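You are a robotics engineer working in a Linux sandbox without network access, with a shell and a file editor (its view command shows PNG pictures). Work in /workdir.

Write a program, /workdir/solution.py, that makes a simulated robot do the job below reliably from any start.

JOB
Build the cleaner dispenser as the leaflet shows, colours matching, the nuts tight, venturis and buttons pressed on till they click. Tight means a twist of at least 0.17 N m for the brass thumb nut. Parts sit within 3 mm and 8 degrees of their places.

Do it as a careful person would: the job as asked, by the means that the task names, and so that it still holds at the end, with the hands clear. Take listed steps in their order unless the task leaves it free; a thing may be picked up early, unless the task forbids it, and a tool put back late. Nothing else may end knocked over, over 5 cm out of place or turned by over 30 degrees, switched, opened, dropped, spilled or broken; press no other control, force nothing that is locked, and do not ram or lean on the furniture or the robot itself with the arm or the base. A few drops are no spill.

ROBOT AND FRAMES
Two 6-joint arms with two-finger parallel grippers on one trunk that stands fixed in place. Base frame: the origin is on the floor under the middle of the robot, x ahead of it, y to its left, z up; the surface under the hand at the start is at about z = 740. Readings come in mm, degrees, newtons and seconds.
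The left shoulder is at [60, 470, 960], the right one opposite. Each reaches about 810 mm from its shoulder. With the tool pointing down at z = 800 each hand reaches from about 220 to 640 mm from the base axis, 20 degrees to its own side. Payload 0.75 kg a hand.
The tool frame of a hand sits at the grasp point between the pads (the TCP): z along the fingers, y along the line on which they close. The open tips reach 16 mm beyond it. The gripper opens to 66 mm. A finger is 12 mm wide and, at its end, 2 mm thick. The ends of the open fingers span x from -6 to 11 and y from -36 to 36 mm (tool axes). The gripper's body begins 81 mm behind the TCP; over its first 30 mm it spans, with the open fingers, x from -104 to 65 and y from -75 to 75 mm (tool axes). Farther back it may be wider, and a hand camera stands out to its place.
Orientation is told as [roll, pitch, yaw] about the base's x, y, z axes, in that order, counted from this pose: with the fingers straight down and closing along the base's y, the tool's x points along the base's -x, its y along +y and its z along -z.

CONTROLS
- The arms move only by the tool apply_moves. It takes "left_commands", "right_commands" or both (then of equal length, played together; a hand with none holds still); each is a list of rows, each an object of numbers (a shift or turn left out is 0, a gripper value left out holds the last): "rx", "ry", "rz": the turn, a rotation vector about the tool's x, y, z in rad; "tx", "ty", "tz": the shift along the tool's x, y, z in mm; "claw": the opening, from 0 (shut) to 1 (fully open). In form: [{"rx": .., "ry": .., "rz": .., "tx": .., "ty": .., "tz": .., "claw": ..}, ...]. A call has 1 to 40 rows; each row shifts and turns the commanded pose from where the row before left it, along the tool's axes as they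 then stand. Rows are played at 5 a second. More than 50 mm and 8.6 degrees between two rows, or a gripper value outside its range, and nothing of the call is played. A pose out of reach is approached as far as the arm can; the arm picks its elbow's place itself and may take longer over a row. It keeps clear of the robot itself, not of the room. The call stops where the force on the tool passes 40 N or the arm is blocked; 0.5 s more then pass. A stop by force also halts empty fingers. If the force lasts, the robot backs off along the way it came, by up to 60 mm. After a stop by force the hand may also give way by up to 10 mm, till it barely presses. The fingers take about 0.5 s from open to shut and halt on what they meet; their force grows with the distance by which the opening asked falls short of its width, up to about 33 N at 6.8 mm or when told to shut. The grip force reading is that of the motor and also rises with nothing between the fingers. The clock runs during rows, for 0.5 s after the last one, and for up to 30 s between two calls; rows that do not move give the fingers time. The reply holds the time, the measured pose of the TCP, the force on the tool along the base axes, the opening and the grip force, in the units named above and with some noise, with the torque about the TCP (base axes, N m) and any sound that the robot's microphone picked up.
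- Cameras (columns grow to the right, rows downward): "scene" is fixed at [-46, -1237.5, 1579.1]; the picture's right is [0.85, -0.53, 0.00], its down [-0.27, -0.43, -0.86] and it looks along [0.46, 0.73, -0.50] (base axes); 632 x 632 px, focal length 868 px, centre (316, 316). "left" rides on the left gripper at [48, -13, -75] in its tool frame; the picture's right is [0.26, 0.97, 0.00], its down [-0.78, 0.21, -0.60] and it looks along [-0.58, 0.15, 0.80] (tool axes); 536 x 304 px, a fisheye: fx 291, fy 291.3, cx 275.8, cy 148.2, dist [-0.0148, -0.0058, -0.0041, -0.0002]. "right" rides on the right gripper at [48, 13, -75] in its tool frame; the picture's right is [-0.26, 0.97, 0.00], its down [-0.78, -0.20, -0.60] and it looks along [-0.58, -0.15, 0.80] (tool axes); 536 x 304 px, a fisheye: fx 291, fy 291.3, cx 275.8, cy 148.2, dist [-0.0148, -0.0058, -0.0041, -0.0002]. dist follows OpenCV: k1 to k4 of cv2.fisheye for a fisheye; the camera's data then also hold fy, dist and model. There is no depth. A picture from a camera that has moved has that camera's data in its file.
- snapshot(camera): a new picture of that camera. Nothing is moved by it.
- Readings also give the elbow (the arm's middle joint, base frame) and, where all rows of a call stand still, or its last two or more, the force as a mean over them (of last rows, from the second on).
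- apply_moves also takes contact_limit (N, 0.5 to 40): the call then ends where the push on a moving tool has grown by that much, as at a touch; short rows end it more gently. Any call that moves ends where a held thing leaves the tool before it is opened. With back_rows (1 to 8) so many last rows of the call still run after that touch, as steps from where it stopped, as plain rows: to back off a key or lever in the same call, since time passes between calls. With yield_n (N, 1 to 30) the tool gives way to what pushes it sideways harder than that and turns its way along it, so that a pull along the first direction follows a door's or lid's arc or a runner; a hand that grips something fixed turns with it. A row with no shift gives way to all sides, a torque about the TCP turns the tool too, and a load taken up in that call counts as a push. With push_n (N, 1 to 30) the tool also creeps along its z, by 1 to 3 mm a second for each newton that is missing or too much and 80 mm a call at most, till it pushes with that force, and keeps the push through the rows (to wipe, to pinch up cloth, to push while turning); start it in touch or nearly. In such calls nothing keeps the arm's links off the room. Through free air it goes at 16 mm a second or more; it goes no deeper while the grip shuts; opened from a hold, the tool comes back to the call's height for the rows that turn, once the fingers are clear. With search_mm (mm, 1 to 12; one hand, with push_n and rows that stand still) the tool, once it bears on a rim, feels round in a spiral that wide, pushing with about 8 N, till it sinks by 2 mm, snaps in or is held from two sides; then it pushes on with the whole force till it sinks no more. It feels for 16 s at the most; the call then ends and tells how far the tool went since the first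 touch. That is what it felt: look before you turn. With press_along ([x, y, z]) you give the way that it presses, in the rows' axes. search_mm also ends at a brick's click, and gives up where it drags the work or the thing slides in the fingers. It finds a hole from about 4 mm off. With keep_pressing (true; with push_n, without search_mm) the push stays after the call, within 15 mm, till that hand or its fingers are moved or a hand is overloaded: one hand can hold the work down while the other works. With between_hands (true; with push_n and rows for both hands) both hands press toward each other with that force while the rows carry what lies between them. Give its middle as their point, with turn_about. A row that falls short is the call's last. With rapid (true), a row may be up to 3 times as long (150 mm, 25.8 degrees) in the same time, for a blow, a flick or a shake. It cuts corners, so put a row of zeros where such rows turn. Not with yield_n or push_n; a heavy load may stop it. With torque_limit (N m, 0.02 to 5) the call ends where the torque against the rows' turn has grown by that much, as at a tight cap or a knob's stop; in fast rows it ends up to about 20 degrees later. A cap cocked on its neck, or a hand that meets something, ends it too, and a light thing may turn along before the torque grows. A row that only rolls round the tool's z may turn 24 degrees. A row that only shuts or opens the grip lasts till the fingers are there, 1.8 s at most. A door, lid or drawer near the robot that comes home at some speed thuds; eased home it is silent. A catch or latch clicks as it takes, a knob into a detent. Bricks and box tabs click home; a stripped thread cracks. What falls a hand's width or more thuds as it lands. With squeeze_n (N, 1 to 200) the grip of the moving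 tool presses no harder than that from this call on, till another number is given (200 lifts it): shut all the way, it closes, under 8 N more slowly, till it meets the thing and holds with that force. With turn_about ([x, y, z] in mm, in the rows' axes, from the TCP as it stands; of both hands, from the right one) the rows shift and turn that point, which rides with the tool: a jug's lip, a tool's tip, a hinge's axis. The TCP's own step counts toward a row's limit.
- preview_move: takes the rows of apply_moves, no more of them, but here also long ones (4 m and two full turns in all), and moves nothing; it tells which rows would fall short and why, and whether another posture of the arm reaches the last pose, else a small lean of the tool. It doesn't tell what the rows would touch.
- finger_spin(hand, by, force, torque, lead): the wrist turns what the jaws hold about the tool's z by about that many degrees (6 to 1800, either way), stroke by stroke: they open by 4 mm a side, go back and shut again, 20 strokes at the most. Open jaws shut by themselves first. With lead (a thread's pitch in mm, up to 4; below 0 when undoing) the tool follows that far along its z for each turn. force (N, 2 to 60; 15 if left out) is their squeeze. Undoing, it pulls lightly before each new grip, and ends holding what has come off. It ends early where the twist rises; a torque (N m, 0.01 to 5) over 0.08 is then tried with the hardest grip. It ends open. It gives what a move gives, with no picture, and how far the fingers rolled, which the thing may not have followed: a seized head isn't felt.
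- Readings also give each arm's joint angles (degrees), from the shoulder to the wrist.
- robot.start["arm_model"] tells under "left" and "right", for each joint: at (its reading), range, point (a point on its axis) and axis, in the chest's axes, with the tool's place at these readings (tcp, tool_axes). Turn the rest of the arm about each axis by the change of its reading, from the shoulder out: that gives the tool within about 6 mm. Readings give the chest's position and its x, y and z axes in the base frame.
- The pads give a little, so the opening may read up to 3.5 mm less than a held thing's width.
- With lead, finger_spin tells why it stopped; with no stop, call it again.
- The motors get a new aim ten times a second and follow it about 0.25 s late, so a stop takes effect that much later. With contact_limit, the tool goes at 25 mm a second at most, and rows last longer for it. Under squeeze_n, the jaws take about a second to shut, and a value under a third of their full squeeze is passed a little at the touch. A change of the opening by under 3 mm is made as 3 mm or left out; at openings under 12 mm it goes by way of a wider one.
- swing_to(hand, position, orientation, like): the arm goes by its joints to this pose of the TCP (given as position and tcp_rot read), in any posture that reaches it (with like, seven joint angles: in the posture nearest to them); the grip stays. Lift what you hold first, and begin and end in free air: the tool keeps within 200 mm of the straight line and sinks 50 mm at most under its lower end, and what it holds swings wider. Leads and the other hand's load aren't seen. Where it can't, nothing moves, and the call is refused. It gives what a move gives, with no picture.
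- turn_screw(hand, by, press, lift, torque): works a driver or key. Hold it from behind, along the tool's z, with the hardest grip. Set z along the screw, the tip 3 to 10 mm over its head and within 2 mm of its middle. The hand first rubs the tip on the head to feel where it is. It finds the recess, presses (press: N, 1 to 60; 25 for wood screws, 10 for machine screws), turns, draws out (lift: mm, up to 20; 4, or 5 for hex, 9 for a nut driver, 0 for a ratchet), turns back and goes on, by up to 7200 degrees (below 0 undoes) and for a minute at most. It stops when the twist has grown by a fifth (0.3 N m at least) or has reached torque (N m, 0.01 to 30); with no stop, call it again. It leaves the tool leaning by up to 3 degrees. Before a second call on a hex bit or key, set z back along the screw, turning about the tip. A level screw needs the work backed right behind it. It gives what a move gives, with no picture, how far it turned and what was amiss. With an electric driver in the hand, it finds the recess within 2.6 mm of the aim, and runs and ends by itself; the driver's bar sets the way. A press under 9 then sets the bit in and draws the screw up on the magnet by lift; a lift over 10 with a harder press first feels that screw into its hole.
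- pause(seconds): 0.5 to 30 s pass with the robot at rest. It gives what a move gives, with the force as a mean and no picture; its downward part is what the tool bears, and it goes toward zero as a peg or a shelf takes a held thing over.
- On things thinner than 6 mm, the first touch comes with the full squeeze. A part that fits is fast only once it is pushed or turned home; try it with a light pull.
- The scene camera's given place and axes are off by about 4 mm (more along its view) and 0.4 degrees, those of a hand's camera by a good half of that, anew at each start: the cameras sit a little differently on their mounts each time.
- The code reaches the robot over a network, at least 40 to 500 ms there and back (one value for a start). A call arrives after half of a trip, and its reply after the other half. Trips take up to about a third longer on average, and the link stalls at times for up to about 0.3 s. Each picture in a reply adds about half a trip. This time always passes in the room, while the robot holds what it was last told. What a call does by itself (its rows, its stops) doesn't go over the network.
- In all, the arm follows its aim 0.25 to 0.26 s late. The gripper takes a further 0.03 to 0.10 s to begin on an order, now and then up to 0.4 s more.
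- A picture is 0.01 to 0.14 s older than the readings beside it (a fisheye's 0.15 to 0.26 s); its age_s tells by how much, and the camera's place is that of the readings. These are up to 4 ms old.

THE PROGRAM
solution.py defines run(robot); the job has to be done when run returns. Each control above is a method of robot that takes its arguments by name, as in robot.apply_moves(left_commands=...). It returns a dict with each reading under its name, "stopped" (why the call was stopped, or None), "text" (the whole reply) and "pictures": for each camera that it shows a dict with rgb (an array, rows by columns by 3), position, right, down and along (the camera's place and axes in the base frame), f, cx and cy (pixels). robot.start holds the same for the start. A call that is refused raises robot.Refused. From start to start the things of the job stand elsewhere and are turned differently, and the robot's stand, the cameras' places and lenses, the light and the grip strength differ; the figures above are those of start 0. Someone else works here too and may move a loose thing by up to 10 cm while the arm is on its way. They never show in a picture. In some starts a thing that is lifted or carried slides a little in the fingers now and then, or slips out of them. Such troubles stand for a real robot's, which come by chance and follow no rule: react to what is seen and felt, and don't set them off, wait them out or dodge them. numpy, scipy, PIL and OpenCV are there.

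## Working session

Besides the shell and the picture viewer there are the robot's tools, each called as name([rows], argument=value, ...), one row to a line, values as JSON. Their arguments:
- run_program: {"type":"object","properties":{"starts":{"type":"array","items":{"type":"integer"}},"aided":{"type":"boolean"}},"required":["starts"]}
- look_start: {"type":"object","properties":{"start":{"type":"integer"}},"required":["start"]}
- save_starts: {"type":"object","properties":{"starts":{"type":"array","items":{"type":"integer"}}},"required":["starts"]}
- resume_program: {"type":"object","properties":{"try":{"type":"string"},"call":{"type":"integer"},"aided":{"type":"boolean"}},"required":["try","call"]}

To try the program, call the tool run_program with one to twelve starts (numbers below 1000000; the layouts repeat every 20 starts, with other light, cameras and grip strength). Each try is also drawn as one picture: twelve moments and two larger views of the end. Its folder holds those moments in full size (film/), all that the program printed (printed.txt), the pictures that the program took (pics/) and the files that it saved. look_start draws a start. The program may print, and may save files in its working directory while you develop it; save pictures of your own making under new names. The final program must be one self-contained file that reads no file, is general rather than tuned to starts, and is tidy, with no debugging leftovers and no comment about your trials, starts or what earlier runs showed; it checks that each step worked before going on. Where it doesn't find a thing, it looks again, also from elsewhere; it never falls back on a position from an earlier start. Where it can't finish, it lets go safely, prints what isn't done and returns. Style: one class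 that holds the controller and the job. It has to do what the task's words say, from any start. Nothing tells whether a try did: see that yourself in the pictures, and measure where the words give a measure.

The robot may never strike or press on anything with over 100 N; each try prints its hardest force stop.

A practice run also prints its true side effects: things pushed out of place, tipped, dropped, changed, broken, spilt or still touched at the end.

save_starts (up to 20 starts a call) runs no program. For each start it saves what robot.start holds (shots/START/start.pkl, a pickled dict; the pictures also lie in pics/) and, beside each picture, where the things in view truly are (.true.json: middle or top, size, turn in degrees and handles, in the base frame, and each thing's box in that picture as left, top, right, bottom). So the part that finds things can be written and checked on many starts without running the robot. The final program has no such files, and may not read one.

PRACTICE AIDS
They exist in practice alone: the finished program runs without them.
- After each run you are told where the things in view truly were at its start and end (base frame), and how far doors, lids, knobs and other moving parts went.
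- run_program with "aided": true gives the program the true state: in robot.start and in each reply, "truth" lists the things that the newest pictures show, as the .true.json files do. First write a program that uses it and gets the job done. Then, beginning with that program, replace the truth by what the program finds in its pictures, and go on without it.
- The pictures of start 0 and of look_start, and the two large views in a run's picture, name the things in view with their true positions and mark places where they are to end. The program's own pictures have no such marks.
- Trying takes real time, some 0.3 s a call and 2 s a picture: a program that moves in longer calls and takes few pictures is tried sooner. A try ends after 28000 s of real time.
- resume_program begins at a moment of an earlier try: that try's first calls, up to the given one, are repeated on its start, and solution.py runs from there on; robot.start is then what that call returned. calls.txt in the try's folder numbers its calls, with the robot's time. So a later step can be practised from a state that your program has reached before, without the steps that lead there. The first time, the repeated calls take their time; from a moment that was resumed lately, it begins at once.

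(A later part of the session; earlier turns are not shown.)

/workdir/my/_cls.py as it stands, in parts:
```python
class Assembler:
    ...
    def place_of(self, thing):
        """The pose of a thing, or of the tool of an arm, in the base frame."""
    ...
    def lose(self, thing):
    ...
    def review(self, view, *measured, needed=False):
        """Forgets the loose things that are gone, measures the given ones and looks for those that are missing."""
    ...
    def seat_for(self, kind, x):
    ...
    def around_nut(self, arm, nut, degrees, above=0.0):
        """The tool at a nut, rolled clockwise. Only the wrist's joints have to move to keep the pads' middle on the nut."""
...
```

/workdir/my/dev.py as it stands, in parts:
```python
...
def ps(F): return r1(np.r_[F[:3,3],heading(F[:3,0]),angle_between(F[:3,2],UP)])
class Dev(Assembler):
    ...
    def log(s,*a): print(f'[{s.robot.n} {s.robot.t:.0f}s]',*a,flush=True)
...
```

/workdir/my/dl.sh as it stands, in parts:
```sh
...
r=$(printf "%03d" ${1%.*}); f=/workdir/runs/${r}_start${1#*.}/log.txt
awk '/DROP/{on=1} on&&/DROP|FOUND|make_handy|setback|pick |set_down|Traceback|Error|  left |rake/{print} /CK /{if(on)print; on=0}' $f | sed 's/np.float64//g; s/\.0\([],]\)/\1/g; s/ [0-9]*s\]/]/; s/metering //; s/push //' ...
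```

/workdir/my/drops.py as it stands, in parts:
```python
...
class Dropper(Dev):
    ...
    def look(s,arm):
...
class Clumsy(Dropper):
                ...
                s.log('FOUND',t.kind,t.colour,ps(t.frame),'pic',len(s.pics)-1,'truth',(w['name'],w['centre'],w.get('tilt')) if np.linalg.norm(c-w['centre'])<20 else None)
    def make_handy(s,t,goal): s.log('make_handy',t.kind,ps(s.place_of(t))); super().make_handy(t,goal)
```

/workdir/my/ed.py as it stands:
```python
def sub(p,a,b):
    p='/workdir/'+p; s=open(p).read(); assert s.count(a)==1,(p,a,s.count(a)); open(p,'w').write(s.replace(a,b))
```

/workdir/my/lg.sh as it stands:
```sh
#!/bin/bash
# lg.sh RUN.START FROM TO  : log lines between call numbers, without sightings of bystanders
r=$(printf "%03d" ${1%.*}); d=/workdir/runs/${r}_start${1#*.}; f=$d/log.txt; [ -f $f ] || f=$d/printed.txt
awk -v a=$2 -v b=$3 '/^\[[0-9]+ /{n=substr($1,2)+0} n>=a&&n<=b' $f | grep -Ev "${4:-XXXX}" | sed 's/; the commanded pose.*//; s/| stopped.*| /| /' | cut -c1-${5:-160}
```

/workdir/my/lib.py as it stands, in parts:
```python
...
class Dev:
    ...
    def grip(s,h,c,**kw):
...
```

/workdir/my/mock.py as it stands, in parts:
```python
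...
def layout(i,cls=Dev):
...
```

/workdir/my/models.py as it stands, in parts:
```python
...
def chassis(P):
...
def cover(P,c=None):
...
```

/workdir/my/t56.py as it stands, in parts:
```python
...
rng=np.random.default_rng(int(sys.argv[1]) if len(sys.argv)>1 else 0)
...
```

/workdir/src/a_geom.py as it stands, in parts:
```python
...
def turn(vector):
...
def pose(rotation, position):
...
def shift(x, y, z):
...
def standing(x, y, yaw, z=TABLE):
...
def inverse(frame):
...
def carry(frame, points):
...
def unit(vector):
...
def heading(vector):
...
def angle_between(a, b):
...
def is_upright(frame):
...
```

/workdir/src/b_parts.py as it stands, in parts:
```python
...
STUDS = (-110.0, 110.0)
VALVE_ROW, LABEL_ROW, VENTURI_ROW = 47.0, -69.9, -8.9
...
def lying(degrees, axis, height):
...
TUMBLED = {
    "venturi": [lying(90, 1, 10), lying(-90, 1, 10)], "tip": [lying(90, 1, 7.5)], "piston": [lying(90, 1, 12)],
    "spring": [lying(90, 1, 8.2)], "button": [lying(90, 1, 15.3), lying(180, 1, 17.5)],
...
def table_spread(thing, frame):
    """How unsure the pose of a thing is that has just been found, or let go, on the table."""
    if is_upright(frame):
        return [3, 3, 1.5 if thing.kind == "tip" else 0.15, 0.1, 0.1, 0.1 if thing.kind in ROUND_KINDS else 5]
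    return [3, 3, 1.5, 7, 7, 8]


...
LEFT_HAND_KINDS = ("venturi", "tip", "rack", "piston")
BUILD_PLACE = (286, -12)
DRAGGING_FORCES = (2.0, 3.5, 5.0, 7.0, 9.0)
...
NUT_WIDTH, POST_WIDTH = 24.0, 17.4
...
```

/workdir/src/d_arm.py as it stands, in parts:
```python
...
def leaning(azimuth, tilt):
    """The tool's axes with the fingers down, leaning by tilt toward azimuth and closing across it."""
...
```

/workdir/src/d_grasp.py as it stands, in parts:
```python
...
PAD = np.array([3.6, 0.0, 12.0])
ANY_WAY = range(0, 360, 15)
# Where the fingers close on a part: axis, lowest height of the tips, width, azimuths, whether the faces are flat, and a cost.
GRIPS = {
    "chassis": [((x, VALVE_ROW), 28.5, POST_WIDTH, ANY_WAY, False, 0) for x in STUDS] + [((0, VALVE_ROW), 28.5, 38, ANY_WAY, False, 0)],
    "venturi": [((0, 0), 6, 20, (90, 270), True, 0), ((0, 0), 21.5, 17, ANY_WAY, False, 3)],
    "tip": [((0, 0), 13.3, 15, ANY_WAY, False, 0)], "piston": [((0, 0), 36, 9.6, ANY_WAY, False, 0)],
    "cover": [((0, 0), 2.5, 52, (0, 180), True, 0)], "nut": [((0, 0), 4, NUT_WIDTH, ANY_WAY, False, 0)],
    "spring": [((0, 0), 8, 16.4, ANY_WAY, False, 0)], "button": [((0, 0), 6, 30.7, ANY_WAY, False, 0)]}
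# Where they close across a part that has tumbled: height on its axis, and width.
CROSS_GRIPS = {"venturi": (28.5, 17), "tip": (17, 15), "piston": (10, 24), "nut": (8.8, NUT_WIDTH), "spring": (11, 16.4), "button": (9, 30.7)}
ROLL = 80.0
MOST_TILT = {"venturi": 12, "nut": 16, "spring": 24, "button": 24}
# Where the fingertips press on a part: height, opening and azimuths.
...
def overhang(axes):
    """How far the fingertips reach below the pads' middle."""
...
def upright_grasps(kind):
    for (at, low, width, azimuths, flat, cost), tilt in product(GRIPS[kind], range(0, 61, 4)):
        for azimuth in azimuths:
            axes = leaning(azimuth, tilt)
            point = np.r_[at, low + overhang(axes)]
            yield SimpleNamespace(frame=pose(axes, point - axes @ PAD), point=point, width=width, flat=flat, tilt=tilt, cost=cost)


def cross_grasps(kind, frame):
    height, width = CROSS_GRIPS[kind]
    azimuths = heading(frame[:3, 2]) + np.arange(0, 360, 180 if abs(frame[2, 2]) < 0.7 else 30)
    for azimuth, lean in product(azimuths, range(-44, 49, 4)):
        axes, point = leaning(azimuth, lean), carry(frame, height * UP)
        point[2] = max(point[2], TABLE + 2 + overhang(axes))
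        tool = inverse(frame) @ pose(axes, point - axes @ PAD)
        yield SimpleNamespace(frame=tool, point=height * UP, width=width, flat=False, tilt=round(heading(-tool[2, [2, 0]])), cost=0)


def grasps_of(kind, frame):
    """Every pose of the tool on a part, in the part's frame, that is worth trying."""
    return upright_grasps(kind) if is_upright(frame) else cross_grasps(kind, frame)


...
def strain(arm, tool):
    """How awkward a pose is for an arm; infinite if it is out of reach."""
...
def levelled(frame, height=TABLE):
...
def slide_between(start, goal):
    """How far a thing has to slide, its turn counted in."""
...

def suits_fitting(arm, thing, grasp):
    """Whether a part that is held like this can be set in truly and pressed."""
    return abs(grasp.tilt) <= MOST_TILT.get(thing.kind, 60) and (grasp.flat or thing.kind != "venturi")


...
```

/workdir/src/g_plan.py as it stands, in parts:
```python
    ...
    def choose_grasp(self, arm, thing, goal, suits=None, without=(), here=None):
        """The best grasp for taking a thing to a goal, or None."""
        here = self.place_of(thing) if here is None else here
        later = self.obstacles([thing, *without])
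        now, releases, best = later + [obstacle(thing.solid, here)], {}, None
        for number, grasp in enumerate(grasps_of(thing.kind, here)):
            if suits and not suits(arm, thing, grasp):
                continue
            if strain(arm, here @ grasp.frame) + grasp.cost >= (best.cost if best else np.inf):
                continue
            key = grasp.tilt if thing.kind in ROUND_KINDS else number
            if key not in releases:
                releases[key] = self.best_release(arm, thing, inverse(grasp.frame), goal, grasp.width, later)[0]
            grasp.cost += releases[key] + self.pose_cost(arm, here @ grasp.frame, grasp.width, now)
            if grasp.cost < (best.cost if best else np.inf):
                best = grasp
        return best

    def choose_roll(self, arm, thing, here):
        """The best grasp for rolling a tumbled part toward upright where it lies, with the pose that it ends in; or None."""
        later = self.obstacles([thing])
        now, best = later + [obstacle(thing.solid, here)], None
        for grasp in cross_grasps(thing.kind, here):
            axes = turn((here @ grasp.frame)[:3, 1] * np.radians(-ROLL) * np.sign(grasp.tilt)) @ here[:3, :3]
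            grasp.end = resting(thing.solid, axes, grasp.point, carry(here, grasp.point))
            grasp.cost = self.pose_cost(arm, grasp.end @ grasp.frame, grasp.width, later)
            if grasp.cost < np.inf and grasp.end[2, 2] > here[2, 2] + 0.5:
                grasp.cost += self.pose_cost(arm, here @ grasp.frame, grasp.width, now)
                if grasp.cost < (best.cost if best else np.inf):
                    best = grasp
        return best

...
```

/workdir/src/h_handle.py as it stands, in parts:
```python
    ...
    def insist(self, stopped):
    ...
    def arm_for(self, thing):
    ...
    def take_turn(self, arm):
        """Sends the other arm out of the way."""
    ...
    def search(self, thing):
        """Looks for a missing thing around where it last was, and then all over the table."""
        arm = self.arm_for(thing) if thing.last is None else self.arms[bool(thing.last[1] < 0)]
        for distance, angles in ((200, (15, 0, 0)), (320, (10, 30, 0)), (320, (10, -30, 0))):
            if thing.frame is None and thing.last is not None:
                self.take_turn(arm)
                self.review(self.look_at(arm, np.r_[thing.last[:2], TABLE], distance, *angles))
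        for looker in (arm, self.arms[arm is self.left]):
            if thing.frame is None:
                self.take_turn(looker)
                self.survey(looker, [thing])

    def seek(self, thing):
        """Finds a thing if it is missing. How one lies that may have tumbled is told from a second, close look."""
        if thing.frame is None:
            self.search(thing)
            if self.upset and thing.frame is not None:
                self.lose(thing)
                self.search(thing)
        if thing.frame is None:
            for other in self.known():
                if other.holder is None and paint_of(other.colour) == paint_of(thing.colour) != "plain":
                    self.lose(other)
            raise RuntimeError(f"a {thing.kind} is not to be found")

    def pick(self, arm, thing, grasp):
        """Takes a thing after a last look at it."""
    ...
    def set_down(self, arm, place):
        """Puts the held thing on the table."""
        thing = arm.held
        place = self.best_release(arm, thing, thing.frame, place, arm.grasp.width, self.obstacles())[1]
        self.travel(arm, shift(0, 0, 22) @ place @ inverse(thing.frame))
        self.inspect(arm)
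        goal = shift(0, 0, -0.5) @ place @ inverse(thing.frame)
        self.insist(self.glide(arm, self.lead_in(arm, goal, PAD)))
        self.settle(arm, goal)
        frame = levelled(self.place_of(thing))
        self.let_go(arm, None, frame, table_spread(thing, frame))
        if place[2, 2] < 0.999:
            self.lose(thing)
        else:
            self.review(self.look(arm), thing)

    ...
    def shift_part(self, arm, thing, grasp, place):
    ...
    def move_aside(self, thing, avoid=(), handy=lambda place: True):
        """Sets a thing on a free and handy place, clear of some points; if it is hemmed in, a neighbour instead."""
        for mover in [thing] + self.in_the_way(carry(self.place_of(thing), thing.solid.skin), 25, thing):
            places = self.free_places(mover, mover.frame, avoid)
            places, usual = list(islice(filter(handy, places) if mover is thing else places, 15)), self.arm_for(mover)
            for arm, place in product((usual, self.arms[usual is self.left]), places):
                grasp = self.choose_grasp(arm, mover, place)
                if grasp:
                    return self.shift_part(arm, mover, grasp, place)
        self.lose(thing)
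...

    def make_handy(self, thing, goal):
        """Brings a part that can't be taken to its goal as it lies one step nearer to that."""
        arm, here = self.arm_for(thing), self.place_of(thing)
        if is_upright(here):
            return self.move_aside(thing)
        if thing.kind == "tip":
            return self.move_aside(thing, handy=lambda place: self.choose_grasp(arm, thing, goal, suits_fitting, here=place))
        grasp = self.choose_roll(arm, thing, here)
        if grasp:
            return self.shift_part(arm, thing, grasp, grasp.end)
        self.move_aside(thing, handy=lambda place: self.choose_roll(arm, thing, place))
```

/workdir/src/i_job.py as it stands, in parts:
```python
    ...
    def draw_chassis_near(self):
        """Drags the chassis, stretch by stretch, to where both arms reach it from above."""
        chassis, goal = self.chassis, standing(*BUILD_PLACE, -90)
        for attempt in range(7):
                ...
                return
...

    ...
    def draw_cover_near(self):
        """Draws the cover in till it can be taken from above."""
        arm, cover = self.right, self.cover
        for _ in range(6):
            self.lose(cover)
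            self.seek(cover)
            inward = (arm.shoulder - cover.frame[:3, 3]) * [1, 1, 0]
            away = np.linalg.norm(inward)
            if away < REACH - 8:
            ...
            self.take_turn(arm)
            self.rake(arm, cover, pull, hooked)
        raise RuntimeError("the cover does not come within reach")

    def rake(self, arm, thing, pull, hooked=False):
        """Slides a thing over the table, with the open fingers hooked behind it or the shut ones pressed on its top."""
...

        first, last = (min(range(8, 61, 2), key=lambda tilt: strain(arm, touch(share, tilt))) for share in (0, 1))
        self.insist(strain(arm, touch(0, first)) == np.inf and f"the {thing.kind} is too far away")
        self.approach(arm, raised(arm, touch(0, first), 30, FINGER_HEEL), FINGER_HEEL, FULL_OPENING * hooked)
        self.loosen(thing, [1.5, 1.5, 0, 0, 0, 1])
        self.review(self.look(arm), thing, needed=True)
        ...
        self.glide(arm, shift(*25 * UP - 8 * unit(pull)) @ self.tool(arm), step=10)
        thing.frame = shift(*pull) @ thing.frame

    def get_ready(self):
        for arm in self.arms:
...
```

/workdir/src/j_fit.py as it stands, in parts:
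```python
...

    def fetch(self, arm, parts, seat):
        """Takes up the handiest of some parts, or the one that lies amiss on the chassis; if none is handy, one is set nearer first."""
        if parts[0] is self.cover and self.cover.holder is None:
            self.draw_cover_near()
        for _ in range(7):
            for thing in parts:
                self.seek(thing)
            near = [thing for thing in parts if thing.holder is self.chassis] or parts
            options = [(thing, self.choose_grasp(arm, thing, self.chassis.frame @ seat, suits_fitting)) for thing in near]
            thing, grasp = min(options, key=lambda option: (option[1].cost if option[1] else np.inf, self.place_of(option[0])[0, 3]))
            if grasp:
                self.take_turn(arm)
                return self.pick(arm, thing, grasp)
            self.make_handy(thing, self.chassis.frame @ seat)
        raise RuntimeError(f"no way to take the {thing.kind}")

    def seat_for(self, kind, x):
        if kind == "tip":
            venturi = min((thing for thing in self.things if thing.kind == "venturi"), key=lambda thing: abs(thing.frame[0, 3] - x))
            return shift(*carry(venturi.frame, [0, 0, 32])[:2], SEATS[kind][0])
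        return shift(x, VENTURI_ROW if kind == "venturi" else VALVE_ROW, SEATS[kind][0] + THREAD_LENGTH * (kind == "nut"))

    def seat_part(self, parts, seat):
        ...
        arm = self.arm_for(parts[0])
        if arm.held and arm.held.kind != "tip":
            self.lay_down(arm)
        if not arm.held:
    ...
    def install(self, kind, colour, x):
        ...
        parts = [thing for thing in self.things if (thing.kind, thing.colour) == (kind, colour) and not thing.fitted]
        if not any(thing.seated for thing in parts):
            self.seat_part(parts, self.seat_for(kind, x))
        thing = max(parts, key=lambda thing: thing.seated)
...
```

```bash
cd /workdir; my/lg.sh 55.101 367 420 "see .* chassis" 140 | head -40
```

```text
[367 678s]   see 64 tip purple (0.74, 37, 0.4) d(tool) [-0.5, -0.6, 1.0]
[367 678s] FOUND tip purple [443.5, 63.1, 747.0, -145.5, 91.0] pic 64 truth ('purple metering tip', [450.0, 73.0, 747.0], 90)
[367 678s] pick left tip purple [443.5, 63.1, 747.0, -145.5, 91.0] tilt -55 w 15 cost 34.9
[370 687s]     settle miss [-3.1, -7.5, 6.0]
[371 687s]   see 65 tip purple (0.77, 40, 0.1) d(tool) [-1.5, -1.2, 0.7]
[374 692s]     settle miss [-1.4, -0.7, -0.2]
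[377 695s]     settle miss [-0.6, -0.4, -0.4]
[378 697s]   held 13.6 pt [5.6, 0.0, 13.5]
[382 710s]     settle miss [-4.7, 1.6, -4.1] rel [-1.6, -4.7, 15.9, 1.0, -2.0, -1.0]
[383 710s]   see 66 tip purple (0.66, 39, 1.0) d(tool) [-0.4, 0.1, -0.3]
[386 715s]     settle miss [-0.8, 0.6, -0.4] rel [-0.6, -0.9, 13.6, 0.5, -1.7, 0.2]
[389 718s]     settle miss [-0.3, -0.8, -0.3] rel [0.8, -0.3, 13.7, 0.8, -1.5, -0.2]
[392 721s]     settle miss [-1.5, -0.4, 0.6] rel [0.4, -1.5, 14.6, 0.7, -1.8, -0.4]
[395 725s]     settle miss [-0.0, 0.1, -0.6] rel [-0.1, -0.0, 13.4, 0.8, -1.5, 0.1]
[397 727s]     settle miss [-0.2, -0.6, 0.6] rel [0.6, -0.2, 5.6, 0.4, -0.6, -0.4]
[399 729s]     settle miss [0.5, -1.5, 4.5] rel [1.7, 0.5, 3.1, 0.2, -0.5, -0.3]
[402 749s]     feel_in [1.7, 0.5, 3.1, 0.2, -0.5, -0.3] -> [-1.0, -0.2, 3.2, 0.2, -1.3, -0.8]
[404 751s]     settle miss [0.0, 0.5, 4.3] rel [-0.3, 0.0, 2.8, 0.1, -0.8, -0.5]
[405 768s] apply_moves | None | left hand out of reach, approached as far as the arm can: row 3 (row 3: the arm would meet the robot's body;
[407 770s]     feel_in [-0.3, 0.0, 2.8, 0.1, -0.8, -0.5] -> [-3.1, -2.0, 3.6, 0.9, -2.6, 1.8]
[409 773s]     settle miss [-1.6, 2.0, 4.6] rel [-1.8, -1.7, 3.1, 0.1, -0.6, -0.6]
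[410 790s] apply_moves | None | left hand out of reach, approached as far as the arm can: row 3 (row 3: the arm would meet the robot's body;
[412 792s]     feel_in [-1.8, -1.7, 3.1, 0.1, -0.6, -0.6] -> [-4.5, -2.5, 3.4, 0.6, -2.3, 2.0]
[414 794s]     settle miss [-1.6, 2.7, 4.6] rel [-2.6, -1.6, 3.1, 0.1, -0.4, -0.7]
[417 814s]     feel_in [-2.6, -1.6, 3.1, 0.1, -0.4, -0.7] -> [-6.3, -2.7, 3.7, 0.6, -2.0, -2.2]
setback: the tip does not go down
[417 814s] RECOVER [('left', 13.6, 'tip'), ('right', 65.6, None)] pic 67
```

```bash
cd /workdir; grep -n "STEP install_nut" runs/055_start109/log.txt | head -2; awk '/STEP install_nut/{on=1} on' runs/055_start109/log.txt | grep -E "DROP|FOUND|make_handy|setback|pick |set_down|lies" | sed 's/np.float64//g; s/\.0\([],]\)/\1/g; s/ [0-9]*s\]/]/' | cut -c1-120 | head -30; my/lg.sh 55.113 355 380 "settle|see" | head; cd my; python3 view.py 55.113 "[63,64,65,66]" 2 1 nofit; grep -h "pick " ../runs/048*/log.txt | awk '{for(i=1;i<=NF;i++) if($i=="tilt") t=$(i+1); if(t>m[$5]) m[$5]=t} END{for(k in m) print k,m[k]}'
```

```text
684:[1040 1854s] STEP install_nut_brass_-110.0
[1040] make_handy nut [545.5, -357.4, 740, 0, 0]
[1040] pick right nut brass [545.5, -357.4, 740, 0, 0] tilt 0 w 24.0 cost 1.6
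[1048] set_down [545, -360, 740, -90, 0]
[1056]   lies [545.1, -358.6, 740, 0.5, 0]
[1056] make_handy nut [545.1, -358.6, 740, 0.5, 0]
[1056] pick right nut brass [545.1, -358.6, 740, 0.5, 0] tilt 0 w 24.0 cost 1.6
[1064] set_down [545, -360, 740, -90, 0]
[1072]   lies [544.8, -358.9, 740, -0.1, 0]
[1072] make_handy nut [544.8, -358.9, 740, -0.1, 0]
[1072] pick right nut brass [544.8, -358.9, 740, -0.1, 0] tilt 0 w 24.0 cost 1.6
[1080] set_down [545, -360, 740, -90, 0]
[1088]   lies [544.6, -358.4, 740, 0.3, 0]
[1088] make_handy nut [544.6, -358.4, 740, 0.3, 0]
[1088] pick right nut brass [544.6, -358.4, 740, 0.3, 0] tilt 0 w 24.0 cost 1.6
[1096] set_down [545, -360, 740, -90, 0]
[1104]   lies [544.6, -358, 740, 0.2, 0]
[1104] make_handy nut [544.6, -358, 740, 0.2, 0]
[1104] pick right nut brass [544.6, -358, 740, 0.2, 0] tilt 0 w 24.0 cost 1.6
[1112] set_down [545, -360, 740, -90, 0]
[1120]   lies [544.1, -358.2, 740, 0.2, 0]
[1120] make_handy nut [544.1, -358.2, 740, 0.2, 0]
[1120] pick right nut brass [544.1, -358.2, 740, 0.2, 0] tilt 0 w 24.0 cost 1.6
[1128] set_down [545, -360, 740, -90, 0]
[1136]   lies [544.7, -358.8, 740, -0.2, 0]
[1136] make_handy nut [544.7, -358.8, 740, -0.2, 0]
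[1136] pick right nut brass [544.7, -358.8, 740, -0.2, 0] tilt 0 w 24.0 cost 1.6
[1144] set_down [545, -360, 740, -90, 0]
[1152]   lies [545, -358.6, 740, 0.2, 0]
setback: no way to take the nut
[1154] make_handy nut [545, -358.6, 740, 0.2, 0]
[361 592s]   held 13.3 pt [4.5, 0.0, 12.6]
[362 594s] DROP tip orange 5/25 [630.2, 223.2, 819.9]
setback: the held thing left the tool
[363 596s] RECOVER [('left', 0.0, 'tip'), ('right', 65.8, None)] pic 62
[364 597s]   lose tip orange [630.1, 222.9, 786.7, -12.4, 0.7] pic 61
venturi 12
nut 32
tip 36
piston 40
spring 4
cover 
button 8
```

View /workdir/my/a.png

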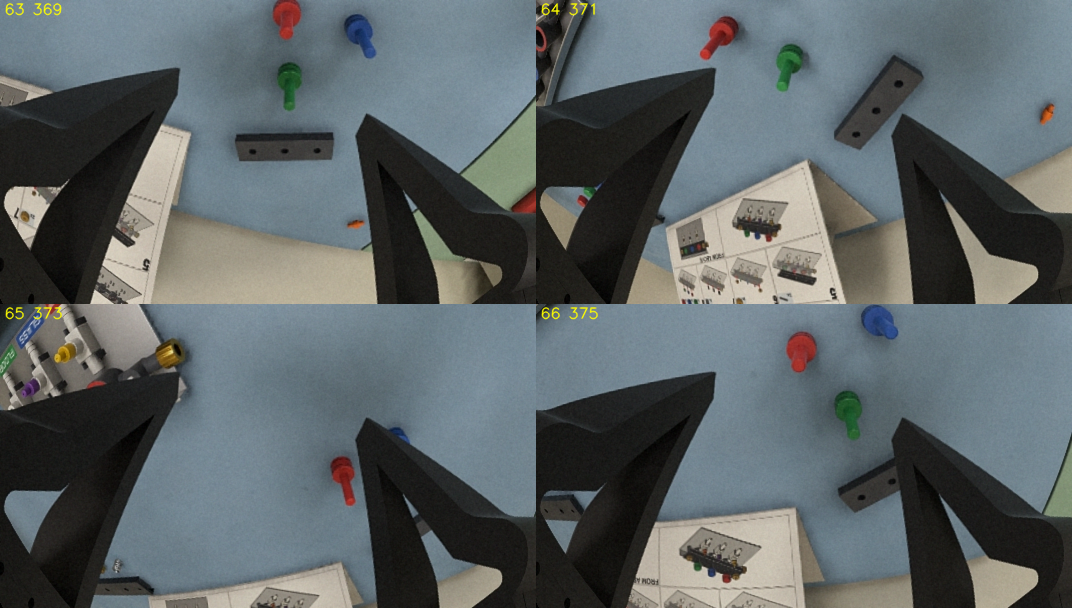

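```bash
cd /workdir; grep -h "^setback" runs/04[0-8]*/log.txt runs/04[0-8]*/printed.txt runs/054*/printed.txt 2>/dev/null | sort | uniq -c | sort -rn | head -20; cat my/mock.py; sed -n 1,30p my/t55.py
```

```text
     32 setback: the chassis does not come to its place
     28 setback: out of reach
     18 setback: the spring is not where it was
     16 setback: the spring does not go down
      9 setback: stopped (right hand): the force on the tool passed its limit at 40 N (the readings are from after the stop); the commanded pose is now the measured one
      8 setback: the cover does not go down
      7 setback: the tip is not to be seen in the fingers
      7 setback: no way to take the piston
      6 setback: no way to move the nut
      5 setback: the venturi is not where it was
      5 setback: the nut is not where it was
      5 setback: the cover is not where it was
      5 setback: stopped in row 29 (left hand): the force on the tool passed its limit at 40 N (the readings are from after the stop); the commanded pose is now the measured one
      5 setback: a nut is not to be found
      4 setback: the venturi does not go down
      4 setback: the venturi does not enter its place
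      4 setback: the button is not where it was
      3 setback: the piston is not to be seen in the fingers
      3 setback: stopped (right hand): the force on the tool passed its limit at 46 N (the readings are from after the stop); the commanded pose is now the measured one
      1 setback: the nut does not sit in its place
"""planner check over the 20 layouts, no simulation"""
from dev import *
from truth import truth
KIND={'chassis':'chassis','cover':'cover','venturi':'venturi','piston':'piston','tip':'tip','spring':'spring','button':'button'}
def layout(i,cls=Dev):
    S=pickle.load(open(f'/workdir/shots/{i}/start.pkl','rb')); J=cls(SimpleNamespace(start=S,n=0,t=0)); J.pics=[]
    for t in truth(i):
        w=t['name'].split(); kind=w[-1]; F=standing(*t['centre'][:2],t['yaw'],743 if kind=='tip' else 740)
        F=F@shift(8,-2,0) if kind=='chassis' else F@shift(0,7,0) if kind=='venturi' else F
        for th in J.things:
            if th.kind==kind and th.frame is None and (th.colour==w[0] or w[0] not in HUES): th.frame=F; break
    tips=[t for t in J.known() if t.kind=='tip']
    if len(tips)==3: J.rack.frame=standing(*np.mean([t.frame[:2,3] for t in tips],0),heading(tips[0].frame[:3,0]))
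    return J
from mock import *
goal=standing(*BUILD_PLACE,-90)
for i in range(20):
  out=[]
  for off in (-4,):
    J=layout(i); o=[]
    for a in J.arms: a.offsets[1]=np.radians(off)
    for t in J.in_the_way(swept(J.chassis.solid.skin,J.chassis.frame,goal),16,J.chassis):
        arm=J.arm_for(t); zone=swept(J.chassis.solid.skin,J.chassis.frame,goal); ok=None
        for pl in J.free_places(t,t.frame,zone):
            if J.choose_grasp(arm,t,pl): ok=pl; break
        if ok is None: o.append('NOPLACE')
        t.frame=ok
    for share in (.5,1):
        stop=partway(J.chassis.frame,goal,share); gs=[J.choose_grasp(a,J.chassis,stop,suits_dragging,J.loose_parts()) for a in J.arms]; o.append('/'.join(str(g and g.tilt) for g in gs)); J.chassis.frame=stop
    J.chassis.frame=shift(-4,0,0)@goal
    for kind,colour,x in STEPS:
        parts=[t for t in J.known() if (t.kind,t.colour)==(kind,colour) and not t.fitted]
        if not parts or kind=='cover': continue
        seat=shift(x,VENTURI_ROW,29) if kind=='tip' else J.seat_for(kind,x); arm=J.arm_for(parts[0])
        opts=[(t,J.choose_grasp(arm,t,J.chassis.frame@seat,suits_fitting)) for t in parts]; t,g=min(opts,key=lambda o:(o[1].cost if o[1] else np.inf,o[0].frame[0,3]))
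        s=str(g and g.tilt)
        if not g:
            for pl in J.free_places(t,t.frame):
                g0=J.choose_grasp(arm,t,pl)
                if g0: t.frame=pl; g=J.choose_grasp(arm,t,J.chassis.frame@seat,suits_fitting); s=f'({g0.tilt}>{g and g.tilt})'; break
        o.append(kind[0]+s); t.holder=J.chassis; t.frame=seat; t.fitted=True
    out.append(' '.join(o))
  print(i,*out,sep=' | ',flush=True)
```

```bash
cd /workdir; cat my/t56.py; python3 - <<'E'
import sys; sys.path.insert(0,'my')
from ed import sub
sub('src/b_parts.py','"piston": [lying(90, 1, 12)],','"piston": [lying(90, 1, 12), lying(100, 1, 15.1)],')
sub('src/b_parts.py','return [3, 3, 1.5, 7, 7, 8]','return [3, 3, 0.5, 1, 1, 8]')
sub('src/d_grasp.py','''ROLL = 80.0
''','')
s=open('src/d_grasp.py').read()
a=s.index('def cross_grasps'); b=s.index('def grasps_of')
s=s[:a]+'''def tumbled_grasps(thing, frame):
    """Grasps across a tumbled part and, if it lies on its side, grasps by its ends."""
    height, width = CROSS_GRIPS[thing.kind]
    along, on_side = heading(frame[:3, 2]), abs(frame[2, 2]) < 0.7
    grips = [(height, width, False, along + np.arange(0, 360, 180 if on_side else 30))]
    grips += on_side * [(thing.solid.middle[2], thing.solid.high[2] - thing.solid.low[2], True, along + np.array([90, 270]))]
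    for height, width, flat, azimuths in grips:
        for azimuth, lean in product(azimuths, range(-44, 53, 4)):
            axes, point = leaning(azimuth, lean), carry(frame, height * UP)
            point[2] = max(point[2], TABLE + 2 + overhang(axes))
            tool = inverse(frame) @ pose(axes, point - axes @ PAD)
            tilt = 90 if flat else round(heading(-tool[2, [2, 0]]))
            yield SimpleNamespace(frame=tool, point=height * UP, width=width, flat=flat, tilt=tilt, cost=5 * flat)


'''+s[b:]
open('src/d_grasp.py','w').write(s)
sub('src/d_grasp.py','''def grasps_of(kind, frame):''','''def grasps_of(thing, frame):''')
sub('src/d_grasp.py','''upright_grasps(kind) if is_upright(frame) else cross_grasps(kind, frame)''','''upright_grasps(thing.kind) if is_upright(frame) else tumbled_grasps(thing, frame)''')
sub('src/g_plan.py','grasps_of(thing.kind, here)','grasps_of(thing, here)')
sub('src/g_plan.py','key = grasp.tilt if thing.kind','key = (grasp.tilt, grasp.flat) if thing.kind')
sub('src/g_plan.py','''        for grasp in cross_grasps(thing.kind, here):
            axes = turn((here @ grasp.frame)[:3, 1] * np.radians(-ROLL) * np.sign(grasp.tilt)) @ here[:3, :3]
''','''        roll = np.radians(88 if thing.kind == "tip" else 80)
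        for grasp in tumbled_grasps(thing, here):
            axes = turn(-roll * np.sign(grasp.tilt) * (here @ grasp.frame)[:3, 1]) @ here[:3, :3]
''')
sub('src/d_grasp.py','''    return abs(grasp.tilt) <= MOST_TILT.get(thing.kind, 60) and (grasp.flat or thing.kind != "venturi")''','''    return grasp.tilt <= MOST_TILT.get(thing.kind, 48) and (grasp.flat or thing.kind != "venturi") and is_upright(thing.frame)''')
s=open('src/h_handle.py').read()
a=s.index('    def make_handy')
s=s[:a]+'''    def make_handy(self, thing, goal):
        """Brings a part that can't be taken to its goal as it lies one step nearer to that."""
        arm, here = self.arm_for(thing), self.place_of(thing)
        if is_upright(here):
            return self.move_aside(thing, handy=lambda place: self.choose_grasp(arm, thing, goal, suits_fitting, here=place))
        grasp = self.choose_roll(arm, thing, here)
        if grasp:
            return self.shift_part(arm, thing, grasp, grasp.end)
        nudges = [shift(x, y, 0) for x, y in product((-10, 10), repeat=2)]
        self.move_aside(thing, handy=lambda place: all(self.choose_roll(arm, thing, nudge @ place) for nudge in nudges))
'''
open('src/h_handle.py','w').write(s)
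E
```

```text
# planner: tumbled parts, random places and directions
from mock import *
rng=np.random.default_rng(int(sys.argv[1]) if len(sys.argv)>1 else 0)
goal=standing(*BUILD_PLACE,-90)
for n in range(24):
    J=layout(n%20)
    for t in J.in_the_way(swept(J.chassis.solid.skin,J.chassis.frame,goal),16,J.chassis): t.frame=None
    J.chassis.frame=goal
    kind=list(TUMBLED)[n%6]; order=[k for k,_,_ in STEPS]
    for t in J.known():
        if t.kind in order and order.index(t.kind)<order.index(kind): t.frame=None
    t=[t for t in J.things if t.kind==kind][0]; arm=J.arm_for(t); rest=TUMBLED[kind][(n//6)%len(TUMBLED[kind])]
    t.frame=None
    while True:
        F=standing(rng.uniform(300,680),arm.side*rng.uniform(0,400),rng.uniform(0,360))@rest
        if cKDTree(np.vstack([o[0] for o in J.obstacles()])).query(carry(F,t.solid.skin))[0].min()>4: break
    t.frame=F; seat=goal@(shift(0,VENTURI_ROW,29) if kind=='tip' else J.seat_for(kind,110 if kind=='nut' else 0)); out=[]; t0=time.time()
    def shift_part(a,th,g,place):
        out.append(f"{a.hand[0]} tilt{g.tilt} lean{angle_between((th.frame@g.frame)[:3,2],-UP):.0f} c{g.cost:.0f} ->{place[:2,3].round()} z{place[2,2]:.2f}")
        z=place[2,2]
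        if z>.9: th.frame=levelled(place)
        elif z<-.9: th.frame=place
        else: th.frame=standing(*place[:2,3],heading(place[:3,2])+(180 if rest[0,2]<-.5 else 0))@(rest if abs(rest[2,2])<.5 else TUMBLED[kind][0])
    J.shift_part=shift_part
    try:
        for k in range(7):
            g=J.choose_grasp(arm,t,seat,suits_fitting)
            if g: out.append(f'FIT {g.tilt}'); break
            J.make_handy(t,seat)
    except RuntimeError as e: out.append(str(e))
    print(n,kind,F[:2,3].round(),round(F[2,2]),' | '.join(out),f'{time.time()-t0:.1f}s',flush=True)
```

```bash
cd /workdir/my; python3 - <<'E'
s=open('t56.py').read()
s=s.replace("    J.shift_part=shift_part","        th.frame=shift(*rng.normal(0,3,2),0)@th.frame@shift(0,0,0)\n    J.shift_part=shift_part")
s=s.replace("""out.append(f"{a.hand[0]} tilt{g.tilt} lean{angle_between((th.frame@g.frame)[:3,2],-UP):.0f} c{g.cost:.0f} ->{place[:2,3].round()} z{place[2,2]:.2f}")""","""out.append(f"{a.hand[0]}{'' if th is t else '*'}{'E' if g.flat else ''}{g.tilt} c{g.cost:.0f} {place[0,3]:.0f},{place[1,3]:.0f}")""")
s=s.replace("if z>.9: th.frame=levelled(place)","if z>.9: th.frame=levelled(place)")
s=s.replace("heading(place[:3,2])+(180 if rest[0,2]<-.5 else 0))@(rest","heading(place[:3,2])+(180 if rest[0,2]<-.5 else 0))@(rest")
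open('t56.py','w').write(s)
E
(python3 t56.py 1 > o1.txt 2>&1 &); python3 t56.py 2 > o2.txt 2>&1; sleep 10; cat o1.txt o2.txt | cut -c1-150
```

```text
Traceback (most recent call last):
  File "/workdir/my/t56.py", line 28, in <module>
    g=J.choose_grasp(arm,t,seat,suits_fitting)
  File "/workdir/my/_cls.py", line 472, in choose_grasp
    for number, grasp in enumerate(grasps_of(thing, here)):
                         ~~~~~~~~~^^^^^^^^^^^^^^^^^^^^^^^^
  File "/workdir/src/d_grasp.py", line 38, in tumbled_grasps
    grips += on_side * [(thing.solid.middle[2], thing.solid.high[2] - thing.solid.low[2], True, along + np.array([90, 270]))]
             ~~~~~~~~^~~~~~~~~~~~~~~~~~~~~~~~~~~~~~~~~~~~~~~~~~~~~~~~~~~~~~~~~~~~~~~~~~~~~~~~~~~~~~~~~~~~~~~~~~~~~~~~~~~~~~~~
TypeError: can't multiply sequence by non-int of type 'numpy.bool'
Traceback (most recent call last):
  File "/workdir/my/t56.py", line 28, in <module>
    g=J.choose_grasp(arm,t,seat,suits_fitting)
  File "/workdir/my/_cls.py", line 472, in choose_grasp
    for number, grasp in enumerate(grasps_of(thing, here)):
                         ~~~~~~~~~^^^^^^^^^^^^^^^^^^^^^^^^
  File "/workdir/src/d_grasp.py", line 38, in tumbled_grasps
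    grips += on_side * [(thing.solid.middle[2], thing.solid.high[2] - thing.solid.low[2], True, along + np.array([90, 270]))]
             ~~~~~~~~^~~~~~~~~~~~~~~~~~~~~~~~~~~~~~~~~~~~~~~~~~~~~~~~~~~~~~~~~~~~~~~~~~~~~~~~~~~~~~~~~~~~~~~~~~~~~~~~~~~~~~~~
TypeError: can't multiply sequence by non-int of type 'numpy.bool'
```

```bash
cd /workdir; python3 - <<'E'
import sys; sys.path.insert(0,'my')
from ed import sub
sub('src/d_grasp.py','''    grips += on_side * [(thing.solid.middle[2], thing.solid.high[2] - thing.solid.low[2], True, along + np.array([90, 270]))]
''','''    if on_side:
        grips.append((thing.solid.middle[2], thing.solid.high[2] - thing.solid.low[2], True, (along + 90, along + 270)))
''')
E
cd my; (python3 t56.py 1 > o1.txt 2>&1 &); python3 t56.py 2 > o2.txt 2>&1; sleep 10; cat o1.txt o2.txt | cut -c1-150
```

```text
0 venturi [494. 380.] 0 l50 c23 509,399 | FIT 8 0.0s
1 tip [461. 331.] 0 l-94 c8 463,343 | l-46 c26 456,330 | FIT 0 2.3s
2 piston [425. 315.] 0 l-94 c3 445,338 | l-50 c19 441,331 | FIT 0 2.8s
3 spring [ 400. -300.] 0 r86 c7 382,-266 | r-54 c28 384,-254 | FIT 0 2.5s
4 button [ 506. -111.] 0 r90 c3 504,-158 | r54 c21 501,-145 | FIT 0 4.5s
5 nut [ 501. -184.] 0 r90 c3 503,-186 | r50 c22 500,-183 | FIT 0 4.3s
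6 venturi [586.  59.] 0 l-70 c15 444,182 | l-54 c28 433,164 | FIT 8 6.1s
7 tip [627. 351.] 0 l-94 c9 578,375 | l50 c27 574,359 | FIT 0 3.0s
[0 0s]   lose piston red [617.5, 112.8, 755.1, -102.5, 100.0] pic -1
8 piston [618. 113.] 0 no way to move the piston 4.8s
9 spring [ 543. -322.] 0 r86 c6 558,-340 | r58 c22 560,-328 | FIT 0 2.2s
10 button [524. -10.] -1 r-160 c12 440,-105 | r-128 c24 434,-102 | r-38 c26 438,-110 | FIT 0 16.8s
11 nut [ 380. -333.] -1 r-132 c28 382,-324 | rE90 c6 426,-263 | r-50 c19 425,-269 | FIT 0 3.0s
12 venturi [451.   2.] 0 lE90 c12 468,132 | l62 c26 461,104 | FIT 0 5.7s
13 tip [576. 262.] 0 l-94 c10 589,390 | l58 c27 593,374 | FIT 0 5.5s
14 piston [507.  79.] 0 l98 c6 439,94 | l-38 c22 449,101 | FIT 0 5.1s
15 spring [ 590. -279.] 0 r86 c8 593,-340 | r-50 c24 591,-334 | FIT 0 2.3s
16 button [ 523. -336.] 0 r-50 c19 522,-343 | FIT 0 0.1s
17 nut [440. -44.] 0 r90 c4 460,-125 | r-54 c24 456,-122 | FIT 0 7.9s
18 venturi [669. 310.] 0 l*4 c0 605,375 | l-70 c20 541,391 | l-46 c24 534,411 | FIT 0 6.9s
19 tip [486.  85.] 0 l86 c10 443,180 | l50 c25 440,166 | FIT 0 6.2s
20 piston [500.  60.] 0 l108 c5 420,143 | l-48 c25 427,146 | FIT 0 4.5s
21 spring [449. -93.] 0 r-38 c24 454,-100 | FIT 0 0.1s
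22 button [ 538. -277.] -1 r-140 c22 543,-284 | r-50 c19 537,-278 | FIT 0 0.1s
23 nut [ 676. -303.] -1 r-164 c9 560,-330 | r144 c22 554,-324 | r54 c21 559,-329 | FIT 0 7.4s
0 venturi [335. 240.] 0 lE90 c7 374,255 | l70 c32 370,234 | FIT 0 3.1s
1 tip [514.  60.] 0 l-86 c11 461,224 | l-46 c28 452,211 | FIT 0 6.9s
2 piston [560. 157.] 0 lE90 c6 444,182 | l-42 c23 449,191 | FIT 0 4.7s
3 spring [ 421. -370.] 0 r-94 c6 442,-364 | r-50 c21 435,-379 | FIT 0 1.6s
4 button [ 636. -272.] 0 rE90 c6 570,-353 | r58 c20 575,-358 | FIT 0 2.2s
5 nut [ 628. -175.] 0 rE90 c7 543,-234 | r-50 c22 551,-243 | FIT 0 4.3s
6 venturi [429. 209.] 0 l62 c25 424,186 | FIT 8 0.1s
7 tip [567. 183.] 0 l98 c12 528,270 | l-46 c25 534,286 | FIT 0 7.2s
8 piston [338. 180.] 0 l-104 c3 333,186 | l-52 c21 341,191 | FIT 0 4.6s
9 spring [ 518. -247.] 0 r-94 c7 524,-216 | r50 c24 525,-226 | FIT 0 3.7s
10 button [598.  -5.] -1 r-140 c24 470,-135 | r148 c23 472,-146 | r58 c26 471,-136 | FIT 0 19.4s
11 nut [499.  -3.] -1 r-164 c10 440,-105 | r-132 c23 434,-99 | r-38 c22 435,-110 | FIT 0 15.0s
[0 0s]   lose venturi white [665.5, 23.8, 750.0, 75.3, 90.0] pic -1
12 venturi [666.  24.] 0 no way to move the venturi 6.1s
13 tip [370. 183.] 0 l86 c10 367,187 | l-38 c31 382,190 | FIT 0 6.9s
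[0 0s]   lose piston red [671.1, 245.9, 752.0, 31.0, 90.0] pic -1
14 piston [671. 246.] 0 no way to move the piston 6.1s
15 spring [ 670. -242.] 0 r118 c16 573,-371 | r58 c22 573,-362 | FIT 0 3.5s
16 button [ 373. -219.] 0 r86 c3 352,-218 | r62 c25 356,-211 | FIT 0 3.4s
[0 0s]   lose nut brass [610.9, -47.1, 752.0, -11.6, 90.0] pic -1
17 nut [611. -47.] 0 no way to move the nut 6.0s
[0 0s]   lose venturi white [658.7, 97.9, 750.0, -129.3, 90.0] pic -1
18 venturi [659.  98.] 0 no way to move the venturi 5.0s
19 tip [437. 279.] 0 l50 c24 451,287 | FIT 0 0.1s
20 piston [538. 277.] 0 l100 c2 526,247 | l60 c19 533,254 | FIT 0 2.8s
21 spring [ 665. -284.] 0 rE90 c11 555,-290 | r50 c23 562,-299 | FIT 0 3.7s
22 button [ 412. -260.] -1 r-144 c23 418,-267 | r-50 c20 414,-260 | FIT 0 0.3s
23 nut [ 647. -295.] -1 r-172 c8 575,-330 | r152 c23 569,-335 | r62 c22 573,-331 | FIT 0 6.2s
```

```bash
cd /workdir/my; cat > t63.py <<'E'
# which chassis offsets keep every seat in reach
from mock import *
def check(F,off):
    J=layout(2); bad=[]
    for a in J.arms: a.offsets[1]=np.radians(off)
    for t in J.things[1:]: t.frame=None
    J.chassis.frame=F
    for kind,colour,x in STEPS:
        t=[t for t in J.things if (t.kind,t.colour)==(kind,colour) and not t.fitted][0]; arm=J.arm_for(t)
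        t.frame=standing(520,330*arm.side,-90,743 if kind=='tip' else 740) if kind!='tip' else standing(670,240,-90,743)
        seat=shift(x,VENTURI_ROW,29) if kind=='tip' else J.seat_for(kind,x)
        if not J.choose_grasp(arm,t,F@seat,suits_fitting): bad.append(f'{kind[:2]}{x:.0f}')
        t.holder=J.chassis; t.frame=seat; t.fitted=t.seated=True
        if kind=='nut':
            t.frame=shift(x,VALVE_ROW,46)
            if min(strain(a,J.around_nut(a,t,0,25)) for a in J.arms)==np.inf: bad.append(f'tight{x:.0f}')
    return bad
for d in [(0,0,0),(15,0,0),(25,0,0),(40,0,0),(-15,0,0),(-25,0,0),(0,15,0),(0,25,0),(0,-15,0),(0,-25,0),(0,-45,0),(12,12,0),(0,0,10),(0,0,-10),(8,8,-6)]:
    print(d,[check(standing(286+d[0],-12+d[1],-90+d[2]),o) for o in (-4,3)],flush=True)
E
python3 t63.py
```

```text
(0, 0, 0) [[], []]
(15, 0, 0) [[], []]
(25, 0, 0) [[], []]
(40, 0, 0) [['ve68', 'nu-110'], ['nu-110']]
(-15, 0, 0) [[], []]
(-25, 0, 0) [[], []]
(0, 15, 0) [[], []]
(0, 25, 0) [['nu-110'], ['nu-110']]
(0, -15, 0) [['ve68'], []]
(0, -25, 0) [['ve68'], ['ve68']]
(0, -45, 0) [['ve68'], ['ve68']]
(12, 12, 0) [['nu-110'], ['nu-110']]
(0, 0, 10) [['ve68'], []]
(0, 0, -10) [[], []]
(8, 8, -6) [[], []]
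```

```bash
cd /workdir; python3 - <<'E'
import sys; sys.path.insert(0,'my')
from ed import sub
sub('src/d_grasp.py','''            yield SimpleNamespace(frame=pose(axes, point - axes @ PAD), point=point, width=width, flat=flat, tilt=tilt, cost=cost)''',
'''            yield SimpleNamespace(frame=pose(axes, point - axes @ PAD), point=point, width=width, flat=flat, tilt=tilt,
                                  fits=fits, cost=3 * (not fits))''')
sub('src/d_grasp.py','for (at, low, width, azimuths, flat, cost), tilt in','for (at, low, width, azimuths, flat, fits), tilt in')
sub('src/d_grasp.py','flat=flat, tilt=tilt, cost=5 * flat)','flat=flat, tilt=tilt, fits=False, cost=5 * flat)')
s=open('src/d_grasp.py').read()
a=s.index('# Where the fingers close on a part'); b=s.index('# Where they close across')
s=s[:a]+'''# Where the fingers close on a part: axis, lowest height of the tips, width, azimuths, whether the faces are flat,
# and whether the part can be fitted from that grip.
GRIPS = {
    "chassis": [((x, VALVE_ROW), 28.5, width, ANY_WAY, False, True) for x, width in zip((*STUDS, 0), (POST_WIDTH, POST_WIDTH, 38))],
    "venturi": [((0, 0), 6, 20, (90, 270), True, True), ((0, 0), 21.5, 17, ANY_WAY, False, False)],
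    "tip": [((0, 0), 13.3, 15, ANY_WAY, False, True)], "piston": [((0, 0), 36, 9.6, ANY_WAY, False, True)],
    "cover": [((0, 0), 2.5, 52, (0, 180), True, True)], "nut": [((0, 0), 4, NUT_WIDTH, ANY_WAY, False, True)],
    "spring": [((0, 0), 8, 16.4, ANY_WAY, False, True)], "button": [((0, 0), 6, 30.7, ANY_WAY, False, True)]}
'''+s[b:]
a=s.index('def suits_fitting')
s=s[:a]+'''def for_fitting(most_tilt):
    return lambda arm, grasp: grasp.fits and grasp.tilt <= most_tilt


def on_own_post(arm, grasp):
    """Whether the hand stays over its own half of the chassis."""
    return (arm.side * carry(grasp.frame, HAND_CORNERS)[:, 0] < -25).all()


def on_valve(arm, grasp):
    return grasp.width > POST_WIDTH
'''
open('src/d_grasp.py','w').write(s)
sub('src/g_plan.py','suits(arm, thing, grasp)','suits(arm, grasp)')
sub('src/h_handle.py','def make_handy(self, thing, goal):','def make_handy(self, thing, goal, suits):')
sub('src/h_handle.py','goal, suits_fitting, here=place','goal, suits, here=place')
sub('src/h_handle.py','''        self.lose(thing)
        raise RuntimeError(f"no way to move the {thing.kind}")''','''        arm = self.arms[bool(self.place_of(thing)[1, 3] < 0)]
        inward = (arm.shoulder - self.place_of(thing)[:3, 3]) * [1, 1, 0]
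        if not is_upright(thing.frame) and np.linalg.norm(inward) > REACH - 20:
            return self.rake(arm, thing, 55 * unit(inward))
        self.lose(thing)
        raise RuntimeError(f"no way to move the {thing.kind}")''')
sub('src/h_handle.py','''"""Sets a thing on a free and handy place, clear of some points; if it is hemmed in, a neighbour instead."""''',
'''"""Sets a thing on a free and handy place, clear of some points; or a neighbour that hems it in; or else rakes it nearer."""''')
sub('src/i_job.py','''        for _ in range(6):
            self.lose(cover)
            self.seek(cover)
''','''        self.lose(cover)
        for _ in range(6):
            self.seek(cover)
''')
sub('src/i_job.py','''            self.take_turn(arm)
            self.rake(arm, cover, pull, hooked)''','''            self.rake(arm, cover, pull, hooked)''')
sub('src/i_job.py','''is too far away")
''','''is too far away")
        self.take_turn(arm)
''')
sub('src/i_job.py','''        thing.frame = shift(*pull) @ thing.frame
''','''        thing.frame = shift(*pull) @ thing.frame
        self.lose(thing)
''')
sub('src/i_job.py','chassis, goal = self.chassis, standing(*BUILD_PLACE, -90)','chassis, goal = self.chassis, BUILD_PLACE')
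sub('src/b_parts.py','BUILD_PLACE = (286, -12)','BUILD_PLACE = standing(286, -12, -90)')
s=open('src/j_fit.py').read()
a=s.index('    def fetch'); b=s.index('    def seat_for')
s=s[:a]+'''    def fetch(self, arm, parts, seat):
        """Takes up the handiest of some parts, or the one that lies amiss on the chassis; if none is handy, one is made so."""
        if parts[0] is self.cover and self.cover.holder is None:
            self.draw_cover_near()
        goal = self.chassis.frame @ seat
        easiest = self.choose_grasp(arm, parts[0], goal, for_fitting(60), here=goal)
        self.insist(not easiest and f"no way to set the {parts[0].kind} in")
        suits = for_fitting(max(MOST_TILT.get(parts[0].kind, 48), easiest.tilt))
        for _ in range(7):
            for thing in parts:
                self.seek(thing)
            near = [thing for thing in parts if thing.holder is self.chassis] or parts
            options = [(thing, self.choose_grasp(arm, thing, goal, suits)) for thing in near]
            thing, grasp = min(options, key=lambda option: (option[1].cost if option[1] else np.inf, self.place_of(option[0])[0, 3]))
            if grasp:
                self.take_turn(arm)
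                return self.pick(arm, thing, grasp)
            self.make_handy(thing, goal, suits)
        raise RuntimeError(f"no way to take the {thing.kind}")

'''+s[b:]
open('src/j_fit.py','w').write(s)
sub('src/j_fit.py','''        if not any(thing.seated for thing in parts):
''','''        if not self.cover.fitted and slide_between(self.chassis.frame, BUILD_PLACE) > 25:
            self.draw_chassis_near()
        if not any(thing.seated for thing in parts):
''')
sub('src/j_fit.py','''        if arm.held and arm.held.kind != "tip":
''','''        if arm.held and not (arm.held.kind == "tip" and arm.grasp.fits):
''')
sub('src/h_handle.py','''        if place[2, 2] < 0.999:
            self.lose(thing)
        else:
            self.review(self.look(arm), thing)''','''        if arm.grasp.tilt in UPRIGHT_TILTS and place[2, 2] > 0.9999:
            self.review(self.look(arm), thing)
        else:
            self.lose(thing)''')
sub('src/h_handle.py','if arm.grasp.tilt in UPRIGHT_TILTS and place[2, 2] > 0.9999:','if place[2, 2] > 0.9999:')
sub('my/drops.py',"def make_handy(s,t,goal): s.log('make_handy',t.kind,ps(s.place_of(t))); super().make_handy(t,goal)","def make_handy(s,t,*a): s.log('make_handy',t.kind,ps(s.place_of(t))); super().make_handy(t,*a)")
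s=open('my/t63.py').read()
s=s.replace("if not J.choose_grasp(arm,t,F@seat,suits_fitting): bad.append(f'{kind[:2]}{x:.0f}')","""e=J.choose_grasp(arm,t,F@seat,for_fitting(60),here=F@seat)
        if not e or e.tilt>MOST_TILT.get(kind,48): bad.append(f'{kind[:2]}{x:.0f}:{e and e.tilt}')""")
open('my/t63.py','w').write(s)
s=open('my/t56.py').read()
s=s.replace("standing(*BUILD_PLACE,-90)","BUILD_PLACE").replace("seat,suits_fitting","seat,for_fitting(MOST_TILT.get(kind,48))").replace("make_handy(t,seat)","make_handy(t,seat,for_fitting(MOST_TILT.get(kind,48)))")
s=s.replace("    J.shift_part=shift_part","    J.shift_part=shift_part\n    def rake(a,th,pull): out.append('rake'); th.frame=shift(*pull)@th.frame\n    J.rake=rake")
open('my/t56.py','w').write(s)
E
cd my; (python3 t56.py 2 > o2.txt 2>&1 &); python3 t63.py; sleep 60; grep -E "rake|no way|Error" o2.txt | cut -c1-150
```

```text
(0, 0, 0) [[], []]
(15, 0, 0) [[], []]
(25, 0, 0) [[], []]
(40, 0, 0) [['ve68:16', 'nu-110:20'], ['nu-110:20']]
(-15, 0, 0) [[], []]
(-25, 0, 0) [[], []]
(0, 15, 0) [['nu-110:20'], ['nu-110:20']]
(0, 25, 0) [['nu-110:20'], ['nu-110:20']]
(0, -15, 0) [['ve68:None'], []]
(0, -25, 0) [['ve68:None'], ['ve68:None']]
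(0, -45, 0) [['ve68:None'], ['ve68:None']]
(12, 12, 0) [['nu-110:20'], ['nu-110:20']]
(0, 0, 10) [['ve68:16'], []]
(0, 0, -10) [[], []]
(8, 8, -6) [[], []]
12 venturi [666.  24.] 0 rake | rake | lE90 c11 454,128 | l50 c25 471,143 | FIT 8 18.4s
```

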